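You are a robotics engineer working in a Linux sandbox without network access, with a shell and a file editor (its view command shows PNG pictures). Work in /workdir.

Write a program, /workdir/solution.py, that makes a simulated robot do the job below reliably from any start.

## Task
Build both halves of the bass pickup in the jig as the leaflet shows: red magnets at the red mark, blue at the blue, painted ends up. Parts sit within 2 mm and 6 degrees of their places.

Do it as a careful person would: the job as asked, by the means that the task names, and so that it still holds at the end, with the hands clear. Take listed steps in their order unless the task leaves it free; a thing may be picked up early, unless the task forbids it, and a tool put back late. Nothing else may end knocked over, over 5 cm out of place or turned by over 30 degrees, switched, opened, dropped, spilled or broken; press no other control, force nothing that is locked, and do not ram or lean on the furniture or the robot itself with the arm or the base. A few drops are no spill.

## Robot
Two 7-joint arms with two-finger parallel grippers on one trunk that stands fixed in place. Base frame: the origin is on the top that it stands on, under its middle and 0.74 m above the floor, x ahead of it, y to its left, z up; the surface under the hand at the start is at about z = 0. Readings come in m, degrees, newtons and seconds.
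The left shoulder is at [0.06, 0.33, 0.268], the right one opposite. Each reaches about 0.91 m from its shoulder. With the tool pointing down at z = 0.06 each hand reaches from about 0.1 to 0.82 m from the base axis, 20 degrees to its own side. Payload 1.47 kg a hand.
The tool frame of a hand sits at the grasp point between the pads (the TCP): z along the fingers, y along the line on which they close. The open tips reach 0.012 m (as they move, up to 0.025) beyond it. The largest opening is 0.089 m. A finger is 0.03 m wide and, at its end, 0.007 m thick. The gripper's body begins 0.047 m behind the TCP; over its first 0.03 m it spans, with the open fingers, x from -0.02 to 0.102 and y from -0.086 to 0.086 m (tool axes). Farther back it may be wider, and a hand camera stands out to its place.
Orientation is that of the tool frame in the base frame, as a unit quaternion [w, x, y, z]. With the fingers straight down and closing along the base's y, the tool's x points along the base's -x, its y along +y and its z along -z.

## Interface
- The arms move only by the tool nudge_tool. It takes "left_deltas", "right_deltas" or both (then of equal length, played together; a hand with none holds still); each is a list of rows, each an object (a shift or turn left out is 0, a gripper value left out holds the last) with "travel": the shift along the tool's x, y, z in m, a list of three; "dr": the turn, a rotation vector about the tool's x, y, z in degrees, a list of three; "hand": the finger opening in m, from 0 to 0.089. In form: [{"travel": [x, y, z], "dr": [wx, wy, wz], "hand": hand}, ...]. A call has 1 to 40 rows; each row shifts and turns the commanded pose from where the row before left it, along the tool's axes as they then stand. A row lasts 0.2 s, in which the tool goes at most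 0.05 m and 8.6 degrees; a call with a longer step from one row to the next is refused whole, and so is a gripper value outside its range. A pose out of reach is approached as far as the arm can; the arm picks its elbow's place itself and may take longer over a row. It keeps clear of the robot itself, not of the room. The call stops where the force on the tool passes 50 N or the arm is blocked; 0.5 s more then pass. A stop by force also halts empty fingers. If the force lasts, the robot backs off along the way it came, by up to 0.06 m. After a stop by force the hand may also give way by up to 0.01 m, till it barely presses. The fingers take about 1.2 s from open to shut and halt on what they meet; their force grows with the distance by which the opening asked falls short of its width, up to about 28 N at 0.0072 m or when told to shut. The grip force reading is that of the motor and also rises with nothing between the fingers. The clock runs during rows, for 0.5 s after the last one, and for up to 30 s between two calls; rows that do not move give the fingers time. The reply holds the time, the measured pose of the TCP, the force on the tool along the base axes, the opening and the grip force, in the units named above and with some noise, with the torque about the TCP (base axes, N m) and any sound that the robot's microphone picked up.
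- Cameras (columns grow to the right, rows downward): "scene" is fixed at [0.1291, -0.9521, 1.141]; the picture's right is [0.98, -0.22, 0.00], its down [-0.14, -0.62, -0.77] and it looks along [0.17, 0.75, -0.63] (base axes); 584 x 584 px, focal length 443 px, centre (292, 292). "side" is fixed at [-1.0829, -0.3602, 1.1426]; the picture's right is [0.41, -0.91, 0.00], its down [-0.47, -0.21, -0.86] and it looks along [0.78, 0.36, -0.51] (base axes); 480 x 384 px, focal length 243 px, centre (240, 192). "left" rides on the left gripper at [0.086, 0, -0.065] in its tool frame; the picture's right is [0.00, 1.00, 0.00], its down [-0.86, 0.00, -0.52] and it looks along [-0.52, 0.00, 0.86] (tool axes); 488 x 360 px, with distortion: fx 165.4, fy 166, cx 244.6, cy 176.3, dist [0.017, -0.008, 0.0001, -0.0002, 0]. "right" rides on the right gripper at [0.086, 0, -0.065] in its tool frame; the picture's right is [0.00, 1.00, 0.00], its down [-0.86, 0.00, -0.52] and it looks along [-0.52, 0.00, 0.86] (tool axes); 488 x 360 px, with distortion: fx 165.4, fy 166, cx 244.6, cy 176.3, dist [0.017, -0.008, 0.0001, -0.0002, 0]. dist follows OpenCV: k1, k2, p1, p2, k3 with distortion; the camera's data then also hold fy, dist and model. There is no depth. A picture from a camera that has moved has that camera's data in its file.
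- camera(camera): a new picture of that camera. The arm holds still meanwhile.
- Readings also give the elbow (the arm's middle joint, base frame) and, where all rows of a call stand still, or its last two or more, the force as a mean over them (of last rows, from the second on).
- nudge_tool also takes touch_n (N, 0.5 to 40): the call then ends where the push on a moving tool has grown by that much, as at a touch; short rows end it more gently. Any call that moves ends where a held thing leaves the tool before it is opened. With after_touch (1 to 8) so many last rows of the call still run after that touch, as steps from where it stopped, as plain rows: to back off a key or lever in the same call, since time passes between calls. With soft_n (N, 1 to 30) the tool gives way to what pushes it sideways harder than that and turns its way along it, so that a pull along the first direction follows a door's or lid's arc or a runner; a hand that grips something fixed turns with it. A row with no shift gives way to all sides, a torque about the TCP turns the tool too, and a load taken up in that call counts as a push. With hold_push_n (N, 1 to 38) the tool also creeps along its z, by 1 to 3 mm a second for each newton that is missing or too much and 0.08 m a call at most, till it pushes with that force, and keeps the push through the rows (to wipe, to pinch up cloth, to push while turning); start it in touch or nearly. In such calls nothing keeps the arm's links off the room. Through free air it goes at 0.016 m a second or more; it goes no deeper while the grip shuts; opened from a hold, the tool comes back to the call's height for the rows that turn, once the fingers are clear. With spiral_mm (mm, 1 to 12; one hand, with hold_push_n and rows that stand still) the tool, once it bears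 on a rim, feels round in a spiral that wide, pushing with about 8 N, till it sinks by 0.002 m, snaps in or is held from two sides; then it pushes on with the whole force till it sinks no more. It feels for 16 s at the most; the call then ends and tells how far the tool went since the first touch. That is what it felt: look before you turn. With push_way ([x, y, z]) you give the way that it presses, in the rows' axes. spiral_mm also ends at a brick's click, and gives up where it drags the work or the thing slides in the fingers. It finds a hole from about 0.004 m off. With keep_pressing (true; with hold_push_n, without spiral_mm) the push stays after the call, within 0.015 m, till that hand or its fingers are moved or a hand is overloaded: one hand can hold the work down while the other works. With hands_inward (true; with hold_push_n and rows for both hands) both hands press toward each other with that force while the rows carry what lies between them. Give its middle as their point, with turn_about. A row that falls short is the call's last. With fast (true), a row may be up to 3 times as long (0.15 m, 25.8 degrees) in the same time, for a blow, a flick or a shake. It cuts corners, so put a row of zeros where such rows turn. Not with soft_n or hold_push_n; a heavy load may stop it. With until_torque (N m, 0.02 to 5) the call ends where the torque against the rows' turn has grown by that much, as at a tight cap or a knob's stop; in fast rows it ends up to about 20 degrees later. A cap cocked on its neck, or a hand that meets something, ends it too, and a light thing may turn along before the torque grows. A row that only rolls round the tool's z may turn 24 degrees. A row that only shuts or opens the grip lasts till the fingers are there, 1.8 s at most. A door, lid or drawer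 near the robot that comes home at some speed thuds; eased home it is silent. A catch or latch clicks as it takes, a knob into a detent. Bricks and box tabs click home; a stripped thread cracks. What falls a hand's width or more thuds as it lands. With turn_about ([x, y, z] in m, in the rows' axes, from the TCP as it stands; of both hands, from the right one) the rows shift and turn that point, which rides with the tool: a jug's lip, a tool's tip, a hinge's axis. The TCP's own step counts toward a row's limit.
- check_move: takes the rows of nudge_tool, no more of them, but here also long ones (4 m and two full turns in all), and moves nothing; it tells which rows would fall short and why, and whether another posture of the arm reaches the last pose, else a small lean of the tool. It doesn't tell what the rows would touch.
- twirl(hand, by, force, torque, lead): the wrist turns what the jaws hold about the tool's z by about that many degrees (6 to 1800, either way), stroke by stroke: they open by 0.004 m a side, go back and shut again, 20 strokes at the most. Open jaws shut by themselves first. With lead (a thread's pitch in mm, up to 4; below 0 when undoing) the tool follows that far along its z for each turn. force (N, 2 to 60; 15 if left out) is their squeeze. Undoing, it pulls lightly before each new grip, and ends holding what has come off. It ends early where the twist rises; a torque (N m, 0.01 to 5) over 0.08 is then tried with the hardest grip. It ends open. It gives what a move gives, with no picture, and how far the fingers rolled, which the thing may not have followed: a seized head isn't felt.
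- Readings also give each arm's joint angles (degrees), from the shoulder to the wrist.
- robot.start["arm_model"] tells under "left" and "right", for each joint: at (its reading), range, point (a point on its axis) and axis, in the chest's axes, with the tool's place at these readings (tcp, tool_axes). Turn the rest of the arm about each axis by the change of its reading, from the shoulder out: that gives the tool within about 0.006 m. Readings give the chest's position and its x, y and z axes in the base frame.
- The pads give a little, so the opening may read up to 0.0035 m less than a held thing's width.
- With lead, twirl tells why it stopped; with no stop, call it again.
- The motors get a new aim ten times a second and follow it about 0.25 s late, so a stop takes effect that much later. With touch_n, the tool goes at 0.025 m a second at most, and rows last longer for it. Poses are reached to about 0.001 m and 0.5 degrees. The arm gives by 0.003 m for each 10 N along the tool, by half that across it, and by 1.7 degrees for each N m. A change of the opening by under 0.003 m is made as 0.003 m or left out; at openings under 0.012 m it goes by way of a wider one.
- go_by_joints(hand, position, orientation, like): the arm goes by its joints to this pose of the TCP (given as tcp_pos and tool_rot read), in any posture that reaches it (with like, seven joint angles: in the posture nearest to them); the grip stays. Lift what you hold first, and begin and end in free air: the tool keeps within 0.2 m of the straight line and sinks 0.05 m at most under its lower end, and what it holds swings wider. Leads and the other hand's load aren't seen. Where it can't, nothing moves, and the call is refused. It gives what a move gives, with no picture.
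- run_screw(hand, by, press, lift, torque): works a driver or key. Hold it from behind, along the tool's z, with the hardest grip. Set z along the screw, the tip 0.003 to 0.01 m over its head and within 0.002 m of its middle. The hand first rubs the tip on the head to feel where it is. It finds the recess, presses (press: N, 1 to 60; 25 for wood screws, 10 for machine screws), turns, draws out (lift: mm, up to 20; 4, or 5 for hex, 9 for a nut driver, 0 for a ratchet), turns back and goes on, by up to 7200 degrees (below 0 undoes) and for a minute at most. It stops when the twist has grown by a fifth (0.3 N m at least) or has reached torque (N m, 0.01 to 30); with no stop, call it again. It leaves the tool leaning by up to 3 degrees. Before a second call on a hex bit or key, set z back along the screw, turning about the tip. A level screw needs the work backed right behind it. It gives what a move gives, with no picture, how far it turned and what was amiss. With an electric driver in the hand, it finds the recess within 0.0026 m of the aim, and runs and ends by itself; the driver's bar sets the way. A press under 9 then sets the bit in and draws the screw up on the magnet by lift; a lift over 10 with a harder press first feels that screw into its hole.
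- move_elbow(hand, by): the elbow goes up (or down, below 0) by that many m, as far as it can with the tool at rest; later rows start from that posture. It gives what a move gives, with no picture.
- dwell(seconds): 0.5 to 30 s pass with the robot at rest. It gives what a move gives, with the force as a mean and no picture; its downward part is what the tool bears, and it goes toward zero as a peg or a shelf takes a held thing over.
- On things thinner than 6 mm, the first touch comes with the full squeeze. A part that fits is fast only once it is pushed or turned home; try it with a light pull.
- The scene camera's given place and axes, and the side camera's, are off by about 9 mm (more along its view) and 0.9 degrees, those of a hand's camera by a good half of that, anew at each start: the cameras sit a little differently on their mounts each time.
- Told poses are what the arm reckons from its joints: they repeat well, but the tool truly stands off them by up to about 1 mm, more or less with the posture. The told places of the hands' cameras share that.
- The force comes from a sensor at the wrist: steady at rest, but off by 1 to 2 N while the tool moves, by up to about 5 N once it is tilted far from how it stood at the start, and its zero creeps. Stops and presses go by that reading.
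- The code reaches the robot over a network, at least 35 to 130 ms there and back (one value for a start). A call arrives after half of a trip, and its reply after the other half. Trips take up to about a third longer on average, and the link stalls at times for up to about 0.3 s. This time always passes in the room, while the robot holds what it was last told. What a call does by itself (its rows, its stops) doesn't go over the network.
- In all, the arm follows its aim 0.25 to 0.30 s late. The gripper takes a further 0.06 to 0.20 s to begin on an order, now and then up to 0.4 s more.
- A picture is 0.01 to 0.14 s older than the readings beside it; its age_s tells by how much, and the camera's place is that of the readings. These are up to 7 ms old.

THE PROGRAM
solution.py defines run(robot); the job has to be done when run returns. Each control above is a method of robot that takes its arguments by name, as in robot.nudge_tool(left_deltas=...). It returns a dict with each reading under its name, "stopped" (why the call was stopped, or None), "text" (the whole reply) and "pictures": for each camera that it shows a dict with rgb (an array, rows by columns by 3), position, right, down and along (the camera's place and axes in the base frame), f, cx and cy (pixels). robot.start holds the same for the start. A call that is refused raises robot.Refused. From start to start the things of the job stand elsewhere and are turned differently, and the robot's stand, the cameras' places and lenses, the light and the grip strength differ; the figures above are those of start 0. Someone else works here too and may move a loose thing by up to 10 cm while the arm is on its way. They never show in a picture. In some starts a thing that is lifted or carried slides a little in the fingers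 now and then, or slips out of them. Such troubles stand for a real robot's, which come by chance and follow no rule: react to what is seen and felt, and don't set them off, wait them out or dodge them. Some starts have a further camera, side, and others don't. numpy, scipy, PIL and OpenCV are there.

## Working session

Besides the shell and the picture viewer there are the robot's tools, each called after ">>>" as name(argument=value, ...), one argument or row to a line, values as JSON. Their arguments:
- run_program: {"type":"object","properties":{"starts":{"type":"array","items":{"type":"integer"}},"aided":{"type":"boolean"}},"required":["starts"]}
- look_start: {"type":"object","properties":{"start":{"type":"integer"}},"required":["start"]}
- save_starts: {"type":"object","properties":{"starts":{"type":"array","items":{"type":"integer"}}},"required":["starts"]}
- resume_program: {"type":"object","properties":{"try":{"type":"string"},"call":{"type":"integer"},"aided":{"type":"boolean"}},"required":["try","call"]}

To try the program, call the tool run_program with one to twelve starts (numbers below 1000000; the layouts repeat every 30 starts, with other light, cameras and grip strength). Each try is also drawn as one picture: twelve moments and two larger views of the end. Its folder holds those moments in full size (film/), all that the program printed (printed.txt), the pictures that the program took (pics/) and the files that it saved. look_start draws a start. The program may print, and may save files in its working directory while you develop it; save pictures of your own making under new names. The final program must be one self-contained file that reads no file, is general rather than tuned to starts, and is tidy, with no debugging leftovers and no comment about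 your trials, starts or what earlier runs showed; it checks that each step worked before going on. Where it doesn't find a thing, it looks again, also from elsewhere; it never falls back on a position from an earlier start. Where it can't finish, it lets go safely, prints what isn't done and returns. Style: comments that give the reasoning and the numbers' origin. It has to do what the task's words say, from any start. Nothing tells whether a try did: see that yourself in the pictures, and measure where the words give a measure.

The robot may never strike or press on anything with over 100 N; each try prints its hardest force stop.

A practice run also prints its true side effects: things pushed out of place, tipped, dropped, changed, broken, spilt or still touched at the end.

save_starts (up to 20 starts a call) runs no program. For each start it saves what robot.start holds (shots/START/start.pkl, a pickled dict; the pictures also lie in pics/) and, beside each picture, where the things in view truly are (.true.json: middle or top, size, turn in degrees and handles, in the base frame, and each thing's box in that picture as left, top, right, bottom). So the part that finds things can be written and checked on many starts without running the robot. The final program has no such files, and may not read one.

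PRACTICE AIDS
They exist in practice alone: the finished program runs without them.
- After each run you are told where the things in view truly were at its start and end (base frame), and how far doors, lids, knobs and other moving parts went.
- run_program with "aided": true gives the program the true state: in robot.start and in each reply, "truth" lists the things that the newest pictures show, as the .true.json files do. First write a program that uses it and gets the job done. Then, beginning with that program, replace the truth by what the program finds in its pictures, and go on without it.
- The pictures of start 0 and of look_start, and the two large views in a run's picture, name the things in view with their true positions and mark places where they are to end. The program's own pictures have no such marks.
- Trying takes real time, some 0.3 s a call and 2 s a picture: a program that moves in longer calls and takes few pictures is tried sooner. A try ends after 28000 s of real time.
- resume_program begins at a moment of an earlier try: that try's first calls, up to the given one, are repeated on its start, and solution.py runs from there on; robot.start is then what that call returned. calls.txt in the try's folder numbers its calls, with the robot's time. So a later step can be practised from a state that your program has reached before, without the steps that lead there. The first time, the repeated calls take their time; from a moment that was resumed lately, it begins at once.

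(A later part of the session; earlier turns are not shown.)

```bash
cd /workdir; cat src/f_job.py
```

```text
# --------------------------------------------------------------------------- the job

HOVER = 0.048       # finger tips at this height clear everything on the bench
STATIONS = {"left": (0.02, 0.155, 0.29, 0.425), "right": (-0.115, -0.25, -0.385, -0.52)}
SWEEPS = ((0.285, 0.0), (0.23, 0.04), (0.31, -0.04))    # the camera's x and a sideways shift, by turns
PATIENCE = 20       # setbacks in all
# Where to try next, in mm along the tool's x and y, if a part lands on a rim. The holes and
# nests catch 0.7 mm; the arm scatters by half of that, and the camera is least sure along x.
SEARCH = ((0, 0), (0, 0), (1, 0), (-1, 0), (0, 0.8), (0, -0.8), (2, 0), (-2, 0))


def survey_pose(arm, x, y):
    """Leaning by 15 degrees, the camera looks nearly straight down from 0.245 m and takes in
    a strip 0.3 m deep. The fingers stay above the clutter at the bench's ends. Out there the
    hand turns outward, which keeps its last joint off the limit."""
    yaw = arm.outward * max(arm.outward * heading([x, y] - arm.column) + 20, 0)
    axes = pointing_down(yaw) @ about_y(15)
    return Pose([x, y, 0] - axes @ arm.eye, axes).at_height(0.16)


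def looking_at(point, yaw, z):
    """A pose from which the camera sees a point clear of the fingers."""
    axes = pointing_down(yaw)
    return Pose(point - axes[:, 0] * 0.03, axes).at_height(z)


class Job:
    def __init__(self, robot):
        self.arms = [Arm(robot, side) for side in ("left", "right")]
        self.bench = Bench(self.arms)
        self.busy = self.arms[0]        # the arm that is at work; the other one waits aside
        self.load = self.grip = None    # what it holds, and how
        self.sweeps = self.fumbles = 0

    # ---- taking turns

    def other(self, arm):
        return self.arms[arm is self.arms[0]]

    def park(self, arm):
        """Turned outward and back, an arm leaves the other one most room at its column."""
        if arm.aim.p[0] > -0.2:
            arm.go(Pose([-0.27, 0.7 * arm.outward, 0.3], pointing_down(-110 * arm.outward)))

    def use(self, arm):
        self.park(self.other(arm))
        self.busy = arm

    @contextlib.contextmanager
    def trying(self, arm, tool):
        """If the work at a tool pose fails, another one is preferred next time. Slips come by chance."""
        try:
            yield
        except Setback as setback:
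            if not isinstance(setback, Slip):
                self.bench.failed.append((arm, tool))
            raise

    # ---- looking

    def sweep(self):
        """Pictures along the whole bench, from other places each time."""
        x, shift = SWEEPS[self.sweeps % len(SWEEPS)]
        self.sweeps += 1
        views = []
        for arm, order in ((self.busy, 1), (self.other(self.busy), -1)):
            self.use(arm)
            for y in STATIONS[arm.side][::order]:
                arm.go(survey_pose(arm, x, y + shift), hand=OPEN)
                views.append(arm.look())
        return views

    def calibrate(self, arm, survey):
        """The cameras sit up to a centimetre off their told places. Seen from three sides and
        heights, the jig's labels tell by how much; seen from far aside, also the camera's roll."""
        self.use(arm)
        views = [view for view in survey if view.arm is arm and label_pixels(view) is not None]
        for yaw, z in ((0, 0.08), (90 * arm.outward, 0.07), (180, 0.10)):
            poses = [looking_at(self.bench.jig.p, yaw + swing, z) for swing in (0, 30, -30)]
            arm.go(min(poses, key=lambda pose: (not arm.can_descend_to(pose), max(strain(arm, pose), 3))), hand=OPEN)
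            views.append(arm.look())
        jig = calibrate_on(views, self.bench.jig)
        if jig.match < 0.8:
            arm.mount = np.zeros(6)
            raise Setback(f"the {arm.side} camera could not be calibrated")
        self.bench.jig, arm.calibrated = jig, True

    def find_jig(self, views):
        guesses = [guess for guess in map(jig_in, views) if guess]
        for guess in guesses + [self.bench.jig] * bool(self.bench.jig):
            seated = [Thing(slot.kind, guess @ self.bench.place_of(slot)) for slot in self.bench.slots if slot.filled]
            close = [view.past(seated, 2 * MM) for view in nearest_views(views, guess.p)]
            pose = best_fit(close, flat_shape("jig"), around(guess), leeway(4, 4, 2, 0, 0, 3))
            if pose.match > 0.6 or not close[0].arm.calibrated:
                self.bench.jig = (pose if close[0].arm.calibrated else guess).at_height(JIG_TOP)
                return
        raise Setback("the jig is not in sight")

    def sight_jig(self, views):
        """The jig in close pictures. What is measured against it in the same pictures is
        free of the errors in the arm's readings."""
        views = [view.past(self.bench.seated(), 2 * MM) for view in views]
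        jig = best_fit(views, flat_shape("jig"), around(self.bench.jig), leeway(3, 3, 1, 0.3, 0.3, 2))
        if jig.match < 0.6 or jig.seen < 0.12:
            raise Setback("the jig is not where it was")
        self.bench.jig = jig.levelled().at_height(JIG_TOP)
        return jig

    def sight_coil(self, views, jig, half):
        """Follow a coil within the play of its nest."""
        bench, top = self.bench, UP * TOP["coil"]
        coil = fit(views, flat_shape("coil", bench.open_holes(half)), jig @ bench.coils[half].shifted(top),
                   leeway(0.7, 0.7, 0.2, 0, 0, 1), (2.5, 1.5, 1.5))
        if coil.match > 0.5:
            bench.coils[half] = (jig.inv() @ coil).levelled().at_height(0)

    def take_stock(self):
        """Find the jig, the stand, the board and every part that is not in its place yet."""
        bench, views = self.bench, self.sweep()
        self.find_jig(views)
        for arm in (self.busy, self.other(self.busy)):
            if not arm.calibrated:
                self.calibrate(arm, views)
        self.audit()
        wanted = [slot.kind for slot in bench.missing()]
        found = [thing for part in ("plate", "coil", "cover") if part in wanted
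                 for thing in find_parts(views, part, wanted.count(part), bench.is_loose)]
        bench.stand, bench.board = find_stand(views) or bench.stand, find_board(views) or bench.board
        coils = [Box(thing.kind, thing.pose) for thing in found + bench.seated() if thing.part == "coil"]
        for colour in set(wanted) & set(COLOURS):       # a glint on a coil's copper can pass for red paint
            found += [thing for thing in find_magnets(views, colour, bench.jig, bench.floor_under)
                      if bench.is_loose(thing) and clearance(thing.pose([CAP]), coils) > 1.5 * MM]
        # A cover that sits askew on its coil shows no dark holes; it is looked for there.
        for slot in bench.slots:
            if slot.kind == "cover" and slot.tried and not slot.filled:
                found.append(Thing("cover", bench.jig @ bench.place_of(slot)))
                found[-1].pose.match = 0.45
        for thing in found:
            thing.pose.match -= 0.35 * sum(np.linalg.norm(thing.pose.p - ghost) < 0.008 for ghost in bench.ghosts)
        # There are no spare parts, so of each kind only the likeliest count.
        bench.loose = [thing for part in dict.fromkeys(wanted) for thing in distinct(
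            [thing for thing in found if thing.part == part], 0.005, 0)[:wanted.count(part)]]
        # The plates hide their risers at first, and so tell where these are.
        bench.risers = bench.risers or [thing.pose.levelled().at_height(RISER_TOP) @ Pose(end)
                                        for thing in bench.loose if bench.is_on_risers(thing) for end in RISERS]

    def is_seated(self, views, jig, slot):
        """Whether pictures show the slot's part in its place, well within 2 mm and 6 degrees."""
        bench = self.bench
        if slot.kind in COLOURS:
            want = jig @ bench.place_of(slot)
            pose = fit(views, magnet_shape(slot.kind), want, leeway(1, 1, swell=BLEED), (2.5, 1.5, 1.5))
        else:
            want = jig @ Pose(NEST[slot.half] + UP * TOP[slot.kind])
            holes = bench.open_holes(slot.half) if slot.kind == "coil" else ()
            pose = best_fit(views, flat_shape(slot.kind, holes), around(want, 1.5 * MM), leeway(1.5, 1.5, 1.5, 3, 3, 3))
        off = want.inv() @ pose
        lift = abs(off.R[2, :2] * SIZE[slot.kind][:2]).max()        # an end or side on a bracket stands 3 mm high
        good = convinces(slot.kind, pose) and abs(off.p).max() < 1.6 * MM and lift < 2.2 * MM and abs(off.yaw) < 4
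        # An empty nest has much the same outline as a plate.
        good = good and (slot.kind in COLOURS or any(kind_by_colour(view, want) == slot.kind for view in views))
        if good and slot.kind == "coil":
            self.sight_coil(views, jig, slot.half)
        return good

    def audit(self):
        """Look at each half again, to see which of its topmost parts are in their places."""
        for half in COLOURS:
            slots = [slot for slot in self.bench.slots if slot.half == half and slot.tried and not slot.buried]
            doubtful = slots
            # Seen along the row, a magnet that stands on the coil would pass for one in the next hole.
            poses = [looking_at(self.bench.jig(NEST[half]), self.bench.jig.yaw + yaw, 0.085)
                     for yaw in (50, 130, 230, 310)]
            choices = sorted(itertools.product(self.arms, poses), key=lambda choice: (
                strain(*choice) + 3 * (choice[0] is not self.busy) + angle_between(choice[0].aim, choice[1]) / 100))
            choices = [(arm, pose) for arm, pose in choices if arm.can_descend_to(pose)]
            for arm, pose in choices[:2]:       # a doubt has to stand from a second side
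                if doubtful:
                    self.use(arm)
                    arm.go(pose, hand=OPEN)
                    views = arm.look_twice()
                    jig = self.sight_jig(views)
                    doubtful = [slot for slot in doubtful if not self.is_seated(views, jig, slot)]
            for slot in slots:
                slot.filled = False
                if slot not in doubtful:
                    self.bench.fill(slot)

    # ---- taking

    def sight_part(self, view, thing):
        """A loose part from close by, just before it is taken."""
        shape = loose_shape(thing.kind, thing.lies)
        if thing.lies:
            pose = best_fit([view], shape, around(thing.pose), leeway(0, 3, 3, 8, swell=BLEED))
            turned = fit_lying([view], thing.kind, pose(CAP))
            pose = turned if turned.match > pose.match + 0.05 else pose
        elif thing.kind in COLOURS:
            pose = best_fit([view], shape, around(thing.pose), leeway(3, 3, swell=BLEED))
        else:
            pose = fit_flat([view], thing.kind, thing.pose)
        if thing.kind == "plate" and pose.tilt < 1:
            # Bright brass looks larger, and so up to 2.5 mm nearer. Tips that aim that much too
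            # high ride over a plate, so its height is taken from what it rests on.
            floor = self.bench.floor_under(pose.p)
            for top in np.add([floor] if floor > RISER_TOP else [0, BOARD_TOP, RISER_TOP], SIZE["plate"][2]):
                if abs(pose.p[2] - top) < 3.5 * MM:
                    pose = fit([view], shape, pose.at_height(top), leeway(3, 3, 0.5, 0, 0, 4, BLEED))
        # A coil is as long and as wide as a plate.
        if not convinces(thing.kind, pose) or (thing.kind == "plate" and kind_by_colour(view, pose) == "coil"):
            self.bench.ghosts.append(thing.pose.p)
            raise Setback(f"a {thing} is not where it was")
        thing.pose = pose

    def close_on(self, arm, thing, grip):
        """Slide the open fingers along the thing and shut them. Returns the grip as it came out."""
        hold = thing.pose @ grip.held.inv()
        arm.move(hold.backed((hold.inv() @ arm.aim).p[2] * -1))
        arm.feel(hold, 4, slow=0.010)
        if (hold.inv() @ arm.pose).p[2] < -3.5 * MM:
            raise Setback(f"the fingers met something on their way to a {thing}")
        held = arm.pose.inv() @ thing.pose
        arm.grip(0)
        if not grip.empty < arm.opening < grip.width + 2 * MM:
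            arm.grip(max(grip.opening, arm.opening + 6 * MM))
            raise Setback(f"the fingers did not get hold of a {thing}")
        grip = copy.copy(grip)      # shutting has centred and squared the thing between the pads
        grip.held = Pose([held.p[0], grip.held.p[1], held.p[2]], grip.held.R)
        return grip

    def take(self, plan):
        """Pick a thing up, unless it turns out to need another plan."""
        arm, thing, grip = plan.arm, plan.thing, plan.grip
        self.use(arm)
        thing.pose.R = plan.pose.R
        hold = thing.pose @ grip.held.inv()
        height = max(HOVER - hold(grip.fingers)[:, 2].min(), 0.022)
        with contextlib.suppress(OutOfReach), self.trying(arm, hold):
            arm.go(hold.backed(height / -hold.R[2, 2]), then=[hold], hand=grip.opening)
            self.sight_part(arm.look(), thing)
            seen = thing.pose @ grip.held.inv()
            # Which grips fit beside a wall depends closely on the height, and on a lying magnet's angle to it.
            near = np.linalg.norm(seen.p - hold.p) < 0.012 and abs(seen.p - hold.p)[2] < 0.004
            if near and angle_between(seen, hold) < (8 if thing.lies else 25):
                self.grip, self.load = self.close_on(arm, thing, grip), thing
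        if self.load:
            self.fumbles = 0
            self.bench.loose.remove(thing)
            arm.lift(arm.aim.p[2] + 0.02)       # a magnet has to come straight out of its hole

    def offer(self):
        """Hold the load out so that the side that is to be its top faces the other arm: aslant
        for a quarter turn, level for half a turn. Returns it as that arm is to take it."""
        arm, load = self.busy, self.load
        if load.lies:
            arm.go(Pose([0.28, 0, 0.10], pointing_down(90 * arm.outward) @ about_y(50)))
            return Thing(load.kind, arm.pose @ self.grip.held)
        # The other hand spreads wider round these, so the camera has to hang away from it.
        upturned = load.kind == "upturned cover"
        arm.go(Pose([0.30, 0, 0.18], pointing_down(-90 * arm.outward) @ about_y(-90 if upturned else -50)))
        middle = arm.pose(self.grip.held(-UP * SIZE[load.kind][2] / 2))
        along, up = -arm.outward * arm.pose.R[:, 1], arm.pose.R[:, 2] if upturned else -arm.pose.R[:, 0]
        return Thing(load.part, Pose(middle + up * SIZE[load.part][2] / 2, np.c_[along, np.cross(up, along), up]))

    def sight_offer(self, views, thing):
        """The part in the other hand. A cover that lay on its edge may show its open side."""
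        kinds = (thing.part, "upturned cover") if thing.part == "cover" else (thing.kind,)
        loose = leeway(2, 2, 2, swell=BLEED) if thing.kind in COLOURS else leeway(2, 3, 3, 3)
        thing = max((Thing(kind, best_fit(views, loose_shape(kind), around(thing.pose), loose)) for kind in kinds),
                    key=lambda thing: thing.pose.match)
        if thing.pose.match < 0.5:
            raise Setback(f"the {thing} is not where the other hand should hold it")
        return thing

    def hand_over(self, slot):
        """No single hand can stand a part up that lies on its side or upside down. So one
        hand holds it out, and the other takes it as if it stood."""
        giver, taker, given = self.busy, self.other(self.busy), self.grip
        thing = self.offer()
        _, grip = self.bench.taking_grip(taker, thing, slot)
        hold = thing.pose @ grip.held.inv()
        taker.go(hold.backed(0.10), then=[hold], hand=grip.opening)
        try:
            views = []
            for aside, back in ((0.04, 0.04), (-0.04, 0.04), (0, 0.014)):       # from either side, for the depth
                taker.move(thing.pose @ grip.held.inv() @ Pose([0, aside, -back]), step=0.02)
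                views.append(taker.look())
                if len(views) > 1:
                    thing = self.sight_offer(views, thing)
            grip = self.close_on(taker, thing, grip)
        except Setback:
            taker.move(taker.aim.backed(0.10), step=0.02)
            raise
        self.busy, self.grip, self.load = taker, grip, Thing(thing.kind, thing.pose.levelled())
        giver.grip(given.opening)
        giver.move(giver.aim.backed(0.08), step=0.02)
        self.park(giver)

    # ---- placing

    def sight_load(self, view, doubt):
        """Where the load sits in the hand. Mostly as it was taken, but it may have slid."""
        kind, held = self.load.kind, self.grip.held
        if view.arm.opening < self.grip.empty:
            raise Slip(f"a {self.load} has slipped out of the hand")
        shape = loose_shape(kind, body=True)
        if kind in COLOURS:
            # One view can't tell a magnet's depth, and a shadow on it looks like a shift. So
            # the grip's own figures stand until a miss gives reason to doubt them.
            pose = fit([view], shape, view.tool @ held, leeway(0.2, 0.2), (1.5, 1.5))
            slides = [held.varied([x * MM, 0, 0, 0, np.radians(pitch), 0])
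                      for x in (0, 3, -3) for pitch in (0, 12, -12) if doubt and pose.match < 0.45]
            loose = leeway(1.5, 0.4, 0, 0, 5)
        else:
            pose = fit([view], shape, view.tool @ held, leeway(1, 1, 1, 0.3, 0.3, 1, BLEED * (kind == "plate")))
            slides = [held.shifted([x * MM, 0, z * MM]) for x in (0, 4, -4) for z in (0, 3, -3)]
            loose = leeway(3, 3, 3, 3, 8, 2)
        if pose.match < 0.8 and slides:
            slid = best_fit([view], shape, [view.tool @ slide for slide in slides], loose)
            pose = slid if slid.match > pose.match + 0.15 else pose
        if pose.match < 0.4 and kind not in COLOURS:
            raise Setback(f"a {self.load} does not sit in the hand as it should")
        return view.tool.inv() @ pose

    def let_go(self, opening):
        arm = self.busy
        if arm.aim.p[2] < arm.pose.p[2] + 0.5 * MM:     # tips that bear on something jam as they open
            arm.lift(arm.pose.p[2] + MM)
        arm.grip(opening)
        self.load = None
        arm.lift(arm.aim.p[2] + 0.012)

    def try_in(self, slot, spin, attempt):
        """Line the load up by sight and lower it by touch. Returns whether it went in."""
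        arm, kind = self.busy, slot.kind
        view = arm.look()
        held = self.sight_load(view, attempt > 0)
        view = view.past([Thing(kind, view.tool @ held)], MM)
        jig = self.sight_jig([view])
        if kind in COLOURS:
            self.sight_coil([view], jig, slot.half)
        goal = (jig @ self.bench.place_of(slot).spun(spin)).raised(LET_GO[kind]) @ held.inv()
        goal = goal.shifted(about_z(goal.yaw)[:, :2] @ SEARCH[attempt] * MM)
        drop = RIM[kind] - LET_GO[kind]
        arm.settle(goal.raised(drop + 2 * MM))
        # A magnet is let go on its way down; the rest is set down, and the arm gives 2 mm at 7 N.
        beyond = 0 if kind in COLOURS else 2.5 * MM
        arm.feel(arm.aim.at_height(goal.p[2] - beyond), 7, step=MM)
        short = arm.pose.p[2] - goal.p[2]
        if short < 1.8 * MM:
            return True
        arm.lift(goal.p[2] + max(drop, short) + 0.007)
        if kind in COLOURS and short > drop + 1.5 * MM and not attempt:      # it has slid down
            self.grip.held = self.grip.held.shifted([0, 0, min(short - drop, 6 * MM)])
        return False

    def inspect(self, slot):
        """Two pictures of a part that the hand has just left, and the jig as they show it."""
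        arm = self.busy
        backs = [arm.aim.shifted(-arm.aim.R[:, 0] * by).at_height(0.09) for by in (0.02, 0)]
        arm.move(arm.first_in_reach(backs), hand=0.05)
        views = arm.look_twice()
        jig = self.sight_jig(views)
        if slot.kind in COLOURS:
            self.sight_coil(views, jig, slot.half)
        return views, jig

    def rub_in(self, views, place, tool):
        """A plate that rests on a bracket is drawn into its nest by the shut finger tips. It drops
        as it meets the bracket opposite, so they may go 2 mm too far and slide on."""
        arm, plate = self.busy, fit_flat(views, "plate", place.raised(2 * MM))
        way = (place.p - plate.p) * [1, 1, 0]
        if not convinces("plate", plate) or np.linalg.norm(way) > 0.008:
            raise Setback("a plate has missed its nest")
        arm.grip(0)
        arm.move(tool.shifted(-way).raised(0.015))
        arm.feel(tool.shifted(-way), 3, step=MM)
        arm.rub(way + unit(way) * 2 * MM, 4)
        arm.lift(tool.p[2] + 0.015)

    def seat(self, slot):
        """Carry the load to its slot, put it in and check it."""
        arm, bench, kind = self.busy, self.bench, slot.kind
        _, target = bench.easiest(arm, self.grip, self.load, bench.ways_in(self.load, slot))
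        if target is None:
            raise Setback(f"the way is not free for {slot}")
        spin = round(((bench.jig @ bench.place_of(slot)).inv() @ target).yaw)
        goal = target @ self.grip.held.inv()
        with self.trying(arm, goal):
            above = goal.raised(RIM[kind] - LET_GO[kind] + 0.008)
            arm.go(above.raised(0.016), then=[goal])        # high enough for a load that has slid down
            arm.move(above, step=4 * MM, touch_n=10)
            slot.tried = True
            if not any(self.try_in(slot, spin, attempt) for attempt in range(len(SEARCH))):
                self.put_aside()        # it may sit askew in the fingers, so it is taken anew
                raise Setback(f"{slot} would not go in")
        self.let_go(self.grip.width + 0.007)
        bench.fill(slot)        # if in doubt, until the audit says otherwise from two sides
        views, jig = self.inspect(slot)
        if kind == "plate" and not self.is_seated(views, jig, slot):
            self.rub_in(views, jig @ bench.place_of(slot), goal)
            views, jig = self.inspect(slot)
        if not self.is_seated(views, jig, slot):
            raise Setback(f"{slot} does not seem to sit right")

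    def put_aside(self):
        arm, bench, thing = self.busy, self.bench, self.load
        _, target = bench.easiest(arm, self.grip, thing, bench.spare_places(thing))
        if target is None:
            raise Setback("there is no spare place")
        goal = target @ self.grip.held.inv()
        with self.trying(arm, goal):
            arm.go(goal.raised(0.025), then=[goal])
            self.sight_jig([arm.look().past([Thing(thing.kind, arm.pose @ self.grip.held)], 2 * MM)])
        arm.feel(goal.raised(-0.004), 3, slow=0.012)
        self.let_go(self.grip.width + 0.007)
        thing.pose, thing.set_aside, target.match = target, True, 1.0
        bench.loose.append(thing)

    # ---- the whole

    def advance(self, slot):
        """One move toward filling a slot."""
        if not self.load:
            plan, slot = self.bench.best_plan(slot, self.busy)
            self.take(plan)
        if not self.load:
            return
        wanted = slot is not None and self.load.part == slot.kind and self.fumbles < 3
        if wanted and self.grip.to_pass:
            self.hand_over(slot)
        if wanted and self.load.upright:
            self.seat(slot)
        else:
            self.put_aside()

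    def recover(self):
        """After a setback: get clear, and look again at whatever may have changed."""
        for arm in self.arms:
            arm.rise()
        arm = self.busy
        if self.load:
            arm.grip(0)     # a stop by force halts the fingers; empty ones now shut
            if arm.opening < self.grip.empty:
                self.load = None
        if not self.load:
            self.take_stock()
            return
        self.fumbles += 1
        self.use(arm)
        # The jig may have been moved. It is looked at from two places that this arm can reach.
        x = SWEEPS[self.fumbles % len(SWEEPS)][0]
        poses = [survey_pose(arm, x, self.bench.jig.p[1] + arm.outward * by) for by in (0, 0.08, 0.16, 0.24)]
        views = []
        for pose in poses:
            if len(views) < 2:
                with contextlib.suppress(OutOfReach):
                    arm.go(pose)
                    views.append(arm.look())
        if views:
            self.find_jig(views)

    def build(self):
        for _ in range(PATIENCE):
            try:
                self.recover()
                for _ in range(3 * len(self.bench.slots)):      # a part may need a second plan and a move aside
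                    if self.bench.missing():
                        self.advance(self.bench.missing()[0])
                self.audit()
                if not self.bench.missing():
                    return
            except Setback as setback:
                print(f"{setback}; looking again")

    def set_down(self):
        """The last resort: lower the load where the hand is."""
        self.busy.feel(self.busy.aim.at_height(tip_reach(0)), 3)
        self.let_go(self.grip.width + 0.007)

    def finish(self):
        """Leave nothing in the hands, and the hands clear of the work."""
        for step in (self.put_aside, self.set_down):
            try:
                if self.load:
                    step()
            except Setback as setback:
                print(setback)
        try:
            self.park(self.busy)
        except Setback as setback:
            print(setback)


def run(robot):
    job = Job(robot)
    job.build()
    job.finish()
    missing = [str(slot) for slot in job.bench.missing()]
    print("Not done: " + "; ".join(missing) if missing else "Both halves are built.")
```

```bash
cd /workdir; cat src/a_head.py src/b_arm.py; cat src/probe_rub.py
```

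```text
"""Builds both halves of the bass pickup in the jig.

The leaflet's order is: a brass plate into each nest, a coil on each plate, four red magnets
into the coil at the red mark and four blue ones into the other, painted ends up, and a cover
over each coil.

Everything is found with the hands' cameras, since the fixed ones are too far away for holes
with under a millimetre of play. A sweep along the bench finds the jig and the loose parts;
a look from close by precedes each grip. Over the jig, the held part and its place are measured
in the same picture, the part is lowered by touch, and two more pictures check that it sits.
A part that lies on its side is passed from hand to hand to stand it up. After any setback
(a slip, a thing that was moved, a part that will not go in) the bench is surveyed anew.
"""
import contextlib
import copy
import itertools

import cv2
import numpy as np
from scipy import ndimage
from scipy.optimize import least_squares
from scipy.spatial.transform import Rotation

MM = 0.001
UP = np.array([0.0, 0.0, 1.0])


class Setback(Exception):
    """A step did not work; whoever catches this looks again and tries anew."""


class Slip(Setback):
    """A part has left the hand."""


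class Jolt(Setback):
    """A move was stopped by force."""


class OutOfReach(Setback):
    """The arm cannot get there. Nothing was touched, so another way can be tried at once."""


# --------------------------------------------------------------------------- geometry

def turn(vector):
    """Rotation matrix of a rotation vector (radians)."""
    return cv2.Rodrigues(np.asarray(vector, float))[0]


def turn_vector(matrix):
    return Rotation.from_matrix(matrix).as_rotvec()


def about_z(degrees):
    return turn([0, 0, np.radians(degrees)])


def about_y(degrees):
    return turn([0, np.radians(degrees), 0])


def pointing_down(yaw):
    """Tool axes with the fingers down. At yaw 0 the hand's camera is on the robot's side."""
    return about_z(yaw) @ np.diag([-1.0, 1.0, -1.0])


def heading(vector):
    return np.degrees(np.arctan2(vector[1], vector[0]))


def wrap(degrees, period=360):
    return (degrees + period / 2) % period - period / 2


def unit(vector):
    return np.asarray(vector, float) / max(np.linalg.norm(vector), 1e-12)


class Pose:
    """A frame: `p` is its origin, the columns of `R` are its axes."""

    def __init__(self, p, R=np.eye(3)):
        self.p, self.R = np.array(p, float), np.array(R, float)

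    def __call__(self, points):
        return np.asarray(points) @ self.R.T + self.p

    def __matmul__(self, other):
        return Pose(self(other.p), self.R @ other.R)

    def inv(self):
        return Pose(-self.R.T @ self.p, self.R.T)

    def shifted(self, by):
        return Pose(self.p + by, self.R)

    def raised(self, by):
        return self.shifted(UP * by)

    def backed(self, by):
        """Drawn back along its own z, as a hand draws back from what it points at."""
        return self.shifted(-self.R[:, 2] * by)

    def spun(self, degrees):
        return Pose(self.p, self.R @ about_z(degrees))

    def levelled(self):
        return Pose(self.p, about_z(self.yaw))

    def at_height(self, z):
        return self.raised(z - self.p[2])

    def varied(self, change):
        """Shifted by change[:3] and turned by change[3:], along and about its own axes."""
        return self @ Pose(change[:3], turn(change[3:]))

    @property
    def yaw(self):
        return heading(self.R[:, 0])

    @property
    def tilt(self):
        return np.degrees(np.arccos(np.clip(abs(self.R[2, 2]), 0, 1)))


def angle_between(a, b):
    return np.degrees(np.linalg.norm(turn_vector(a.R.T @ b.R)))


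# --------------------------------------------------------------------------- the arms

OPEN = 0.089
TRAVEL_Z = 0.11     # a held magnet hangs 36 mm lower, a swing dips by up to 15 mm, the work is 40 mm high
WRIST = 0.25        # from the TCP back to the wrist
ROLL_LIMIT = 171    # the last joint ends at 175 degrees


def tip_reach(opening):
    """How far the finger tips stand beyond the TCP. The fingers swing on 55 mm links, which
    stand straight at an opening of 17 mm: 12 mm when wide open, 25 mm at the most."""
    return 0.0253 - 0.055 + np.sqrt(0.055 ** 2 - ((opening - 0.017) / 2) ** 2)


def overhead(pose):
    return pose.at_height(max(pose.p[2], TRAVEL_Z))


class Linkage:
    """Kinematics from the robot's own arm model; used to choose postures."""

    def __init__(self, model, chest):
        self.at, self.limits = np.array(model["at"]), np.array(model["range"])
        self.points = chest(model["point"])
        self.axes = np.array([unit(a) for a in model["axis"]]) @ chest.R.T
        self.tool = chest @ Pose(model["tcp"], np.transpose(model["tool_axes"]))

    def forward(self, joints):
        """The tool's pose and the Jacobian."""
        link, points, axes = Pose([0, 0, 0]), [], []
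        for point, axis, angle in zip(self.points, self.axes, np.radians(joints - self.at)):
            points.append(link(point))
            axes.append(link.R @ axis)
            R = turn(axis * angle)
            link = link @ Pose(point - R @ point, R)
        tool, axes = link @ self.tool, np.array(axes)
        return tool, np.vstack([np.cross(axes, tool.p - points).T, axes.T])

    def solve(self, pose, joints):
        """Joint angles near `joints` that reach a pose, or None. The third joint, which
        would swing the elbow aside, stays as it is."""
        weight = np.array([1, 1, 1, 0.2, 0.2, 0.2])     # a radian counts as the hand's length
        for _ in range(30):
            tool, jacobian = self.forward(joints)
            error = np.r_[pose.p - tool.p, turn_vector(pose.R @ tool.R.T)] * weight
            if np.linalg.norm(error) < 0.5 * MM:
                return wrap(joints - self.limits.mean(1)) + self.limits.mean(1)
            jacobian = jacobian * weight[:, None] * (np.arange(7) != 2)
            step = np.degrees(jacobian.T @ np.linalg.solve(jacobian @ jacobian.T + 1e-5 * np.eye(6), error))
            joints = joints + step * min(1, 25 / abs(step).max())
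        return None

    def stops_between(self, start, goal):
        """Turning each joint evenly swings the hand on an arc. Where that would dip or
        bulge toward the leaflet by over 15 mm, these postures on the way straighten it."""
        halfway = (start + goal) / 2
        a, b, middle = (self.forward(joints)[0] for joints in (start, goal, halfway))
        x, z = min(middle.p[0], max(a.p[0], b.p[0], 0.33)), max(middle.p[2], min(a.p[2], b.p[2]))
        better = Pose([x, middle.p[1], z], middle.R)
        stop = self.solve(better, halfway) if np.linalg.norm(better.p - middle.p) > 0.015 else None
        if stop is None:
            return []
        stop[6] = halfway[6]
        return [*self.stops_between(start, stop), stop, *self.stops_between(stop, goal)]


def rows_through(start, poses, step, degrees):
    """Rows for nudge_tool that lead through the poses, none longer than step and degrees.
    The robot plays rows to 0.1 mm only, so each row makes up for the rounding of the last."""
    rows, before, reached = [], np.zeros(3), start
    for pose in poses:
        shift, spin = pose.p - start.p, turn_vector(start.R.T @ pose.R)
        if np.linalg.norm(before) > MM and unit(shift) @ unit(before) < 0.5:
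            rows.append({})     # the arm lags by a row and would cut the corner
        count = int(np.ceil(max(np.linalg.norm(shift) / step,
                                np.degrees(np.linalg.norm(spin)) / degrees, 1e-9)))
        for t in np.arange(1, count + 1) / count:
            gap = reached.inv() @ Pose(start.p + shift * t, start.R @ turn(spin * t))
            travel, dr = gap.p.round(4), np.degrees(turn_vector(gap.R)).round(1)
            rows.append({"travel": travel.tolist(), "dr": dr.tolist()})
            reached = reached.varied(np.r_[travel, np.radians(dr)])
        start, before = pose, shift
    return rows


class Arm:
    def __init__(self, robot, side):
        start = robot.start
        self.robot, self.side = robot, side
        chest = Pose(start["chest position"], np.transpose(start["chest axes"]))
        self.linkage = Linkage(start["arm_model"][side], chest)
        self.column = self.linkage.points[0, :2]
        self.outward = np.sign(self.column[1])
        self.read(start)
        self.aim = self.pose        # rows count from the commanded pose, not the measured one
        self.eye = self.pose.inv()(start["pictures"][side]["position"])
        self.mount = np.zeros(6)    # how the camera sits off its told place, in its own axes
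        self.calibrated = False

    def read(self, reply):
        def get(name):
            return np.array(reply[f"{self.side}_{name}"], float)
        self.pose = Pose(get("tcp_pos"), Rotation.from_quat(np.roll(get("tool_rot"), -1)).as_matrix())
        self.force, self.joints = get("contact_force"), get("joint angles")
        self.opening, self.reply = float(get("gripper_width")), reply

    def look(self):
        return View(self.robot.camera(camera=self.side)["pictures"][self.side], self)

    def send(self, rows, **options):
        """Play some rows. Returns why they were stopped early, if they were."""
        try:
            self.read(self.robot.nudge_tool(**{f"{self.side}_deltas": rows}, **options))
        except self.robot.Refused as refusal:
            raise OutOfReach(f"the {self.side} arm refused a move: {refusal}") from None
        return self.outcome(expect_touch=bool(options))

    def outcome(self, expect_touch=False):
        stopped = self.reply["stopped"] or ""
        if "left the tool" in stopped:
            trouble = Slip(f"a part has slipped out of the {self.side} hand")
        elif stopped and not expect_touch:
            trouble = Jolt(f"the {self.side} arm was {stopped.split(';')[0]}")
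        elif "out of reach" in self.reply["text"]:
            trouble = OutOfReach(f"the {self.side} arm fell short")
        else:
            return stopped
        self.aim = self.pose
        raise trouble

    def move(self, *poses, step=0.04, hand=None, **guard):
        """Straight lines through free air; with `touch_n`, through air that ought to be free."""
        rows = rows_through(self.aim, poses, step, 8.4)
        if hand is not None:
            rows[0]["hand"] = float(hand)
        for first in range(0, len(rows), 40):
            if self.send(rows[first:first + 40], **guard):
                self.aim = self.pose
                raise Setback(f"the {self.side} hand met something on its way")
        # The tool ends a steady half millimetre off its aim, give or take as much at random.
        # Taking over a part of each miss cancels the one without chasing the other.
        miss = poses[-1].inv() @ self.pose
        share = 0.4 if np.linalg.norm(miss.p) < 2 * MM else 0.8
        self.aim = poses[-1].varied(np.r_[miss.p, turn_vector(miss.R)] * share)

    def settle(self, goal):
        """Come down onto a pose, and again from a little higher if that left the tool beside it."""
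        self.move(goal, step=4 * MM, touch_n=10)
        for _ in range(3):
            if np.linalg.norm((self.pose.p - goal.p)[:2]) > 0.35 * MM:
                self.move(goal.raised(2 * MM), goal, touch_n=10)

    def feel(self, pose, newtons, step=2 * MM, slow=1.0):
        """Go straight toward a pose until something pushes back. A stop acts a row late, so
        the last stretch (`slow`), where a touch is due, goes in short steps."""
        start = self.aim
        way = unit(pose.p - start.p)
        near = pose.shifted(-way * slow) if np.linalg.norm(pose.p - start.p) > slow else start
        rows = rows_through(start, [near], 5 * MM, 4) if near is not start else []
        rows += rows_through(near, [pose], step, 4)
        touched = any(self.send(rows[first:first + 40], touch_n=newtons) for first in range(0, len(rows), 40))
        # After a touch the commanded pose stays on the line, as far along as the tool got.
        self.aim = Pose(start.p + way * ((self.pose.p - start.p) @ way), pose.R) if touched else pose
        return touched

    def rub(self, shift, newtons):
        """Slide along what the tips touch, pressing on it all the way."""
        self.send(rows_through(self.aim, [self.aim.shifted(shift)], 0.5 * MM, 4), hold_push_n=newtons)
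        self.aim = self.pose

    @staticmethod
    def insist(action):
        """Finger tips that graze something while they squeeze can chatter enough to stop a
        call. What drives them no deeper is simply done again."""
        for _ in range(3):
            with contextlib.suppress(Jolt):
                return action()
        return action()

    def grip(self, opening):
        self.insist(lambda: self.send([{"hand": float(opening)}]))

    def lift(self, z):
        """Straight up to a height, slowly."""
        goal = self.aim.at_height(z)
        self.insist(lambda: self.move(goal, step=0.01))

    def reaches(self, poses):
        rows = rows_through(self.aim, poses, 0.3, 60)
        return "every row is in reach" in self.robot.check_move(**{f"{self.side}_deltas": rows})["text"]

    def first_in_reach(self, poses):
        return next((pose for pose in poses[:-1] if self.reaches([pose])), poses[-1])

    def look_twice(self):
        """Pictures from here and from 50 mm aside. One alone can't tell a tilt of 3 degrees from none."""
        first = self.look()
        self.move(self.first_in_reach([self.aim @ Pose([0, aside, 0]) for aside in (0.05, -0.05)]))
        return [first, self.look()]

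    def rise(self):
        """Up to travelling height; slanting toward the bench's middle if a shoulder is in the way."""
        if self.aim.p[2] < TRAVEL_Z - 0.005:
            inward = unit([0.35, 0, 0] - self.aim.at_height(0).p)
            self.move(self.first_in_reach([overhead(self.aim).shifted(inward * by) for by in (0, 0.03, 0.06)]))

    def bearing(self, pose):
        """The direction in which the wrist stands from the arm's column."""
        return heading(pose.backed(WRIST).p[:2] - self.column)

    def roll(self, pose):
        """The last joint's angle with the fingers down and the elbow up. Its two ends lie
        where the camera faces the column."""
        return wrap(heading(pose.R[:, 1] - np.cross(UP, pose.R[:, 0])) + 90 - self.bearing(pose))

    def posture(self, pose):
        """The joint angles at a pose with the elbow straight up, or None if the wrist would
        be near the end of its roll, or so nearly straight that it flips over."""
        # The left arm's first and last joint count the other way round.
        guess = np.array([-self.outward * self.bearing(pose), 0, 0, 130, 0, 50, self.outward * self.roll(pose)])
        joints = self.linkage.solve(pose, guess)
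        return None if joints is None or abs(joints[6]) > ROLL_LIMIT or joints[5] < 10 else joints

    def can_descend_to(self, pose):
        low, high = self.posture(pose), self.posture(overhead(pose))
        return low is not None and high is not None and abs(low[6] - high[6]) < 90

    def swing(self, pose, joints, may_split=True):
        """A long arc may stray further from the straight line than the robot allows; its halves do not."""
        orientation = np.roll(Rotation.from_matrix(pose.R).as_quat(), 1)
        try:
            self.read(self.robot.go_by_joints(hand=self.side, position=pose.p.tolist(),
                                              orientation=orientation.tolist(), like=joints.tolist()))
        except self.robot.Refused:
            if not may_split:
                raise OutOfReach(f"the {self.side} arm finds no way to {pose.p.round(3)}") from None
            halfway = (self.joints + joints) / 2
            self.swing(self.linkage.forward(halfway)[0], halfway, False)
            self.swing(pose, joints, False)
        self.outcome()
        self.aim = pose

    def go(self, goal, then=(), hand=None):
        """Travel to a pose from which the poses `then` are in reach: straight up, across by
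        the joints, straight down. On long rows the elbow would wander until a joint jams."""
        if np.linalg.norm(goal.p[:2] - self.aim.p[:2]) > 0.03 or angle_between(self.aim, goal) > 20:
            joints = self.posture(overhead(goal))
            if joints is None:
                raise OutOfReach(f"the {self.side} arm has no posture for {goal.p.round(3)}")
            self.rise()
            for stop in self.linkage.stops_between(self.joints, joints):
                self.swing(self.linkage.forward(stop)[0], stop)
            self.swing(overhead(goal), joints)
        if not self.reaches([goal, *then]):
            raise OutOfReach(f"the {self.side} arm cannot reach {goal.p.round(3)}")
        self.move(goal, hand=hand)

_wrap(Arm,'rub',lambda s,r,w,n:dbg('    rub',mm(w),_rel(s),s.reply['stopped']))
def run(robot):
    st=pickle.load(open('/workdir/shots/91/start.pkl','rb'))
    new=dict(robot.start)
    for k in('arm_model','chest position','chest axes'): new[k]=st[k]
    new['pictures']={s:robot.camera(camera=s)['pictures'][s] for s in('left','right')}
    class R:
        start=new
        def __getattr__(s,n): return getattr(robot,n)
    J=Job(R()); B=J.bench; arm=J.busy=J.arms[1]
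    arm.eye=np.array([.086,0,-.065]); arm.calibrated=True
    arm.mount=np.r_[np.array([-0.3,-6.6,7.6])*MM,np.radians([.26,.7,-.08])]
    B.jig=Pose([.2204,-.0933,.018],about_z(-36.2)); B.fill(B.slots[0]); slot=B.slots[1]
    dx,dy,spin=OFFSET
    goal=Pose(np.array([.2470,-.1395,.0474])+B.jig.R@[(dx-2.2)*MM,dy*MM,0],about_z(spin)@arm.pose.R)
    arm.settle(goal.raised(.005)); arm.feel(goal.raised(-.0025),7,step=MM); J.let_go(.033); B.fill(slot)
    views,jig=J.inspect(slot)
    if not J.is_seated(views,jig,slot):
        J.rub_in(views,jig@B.place_of(slot),goal)
        views,jig=J.inspect(slot); J.is_seated(views,jig,slot)
    _F.flush(); print(''.join(l[:170]+'\n' for l in open('dbg.txt').read().split('\n') if 'seated' in l or 'rub' in l or 'STOP' in l or 'feel' in l))
```

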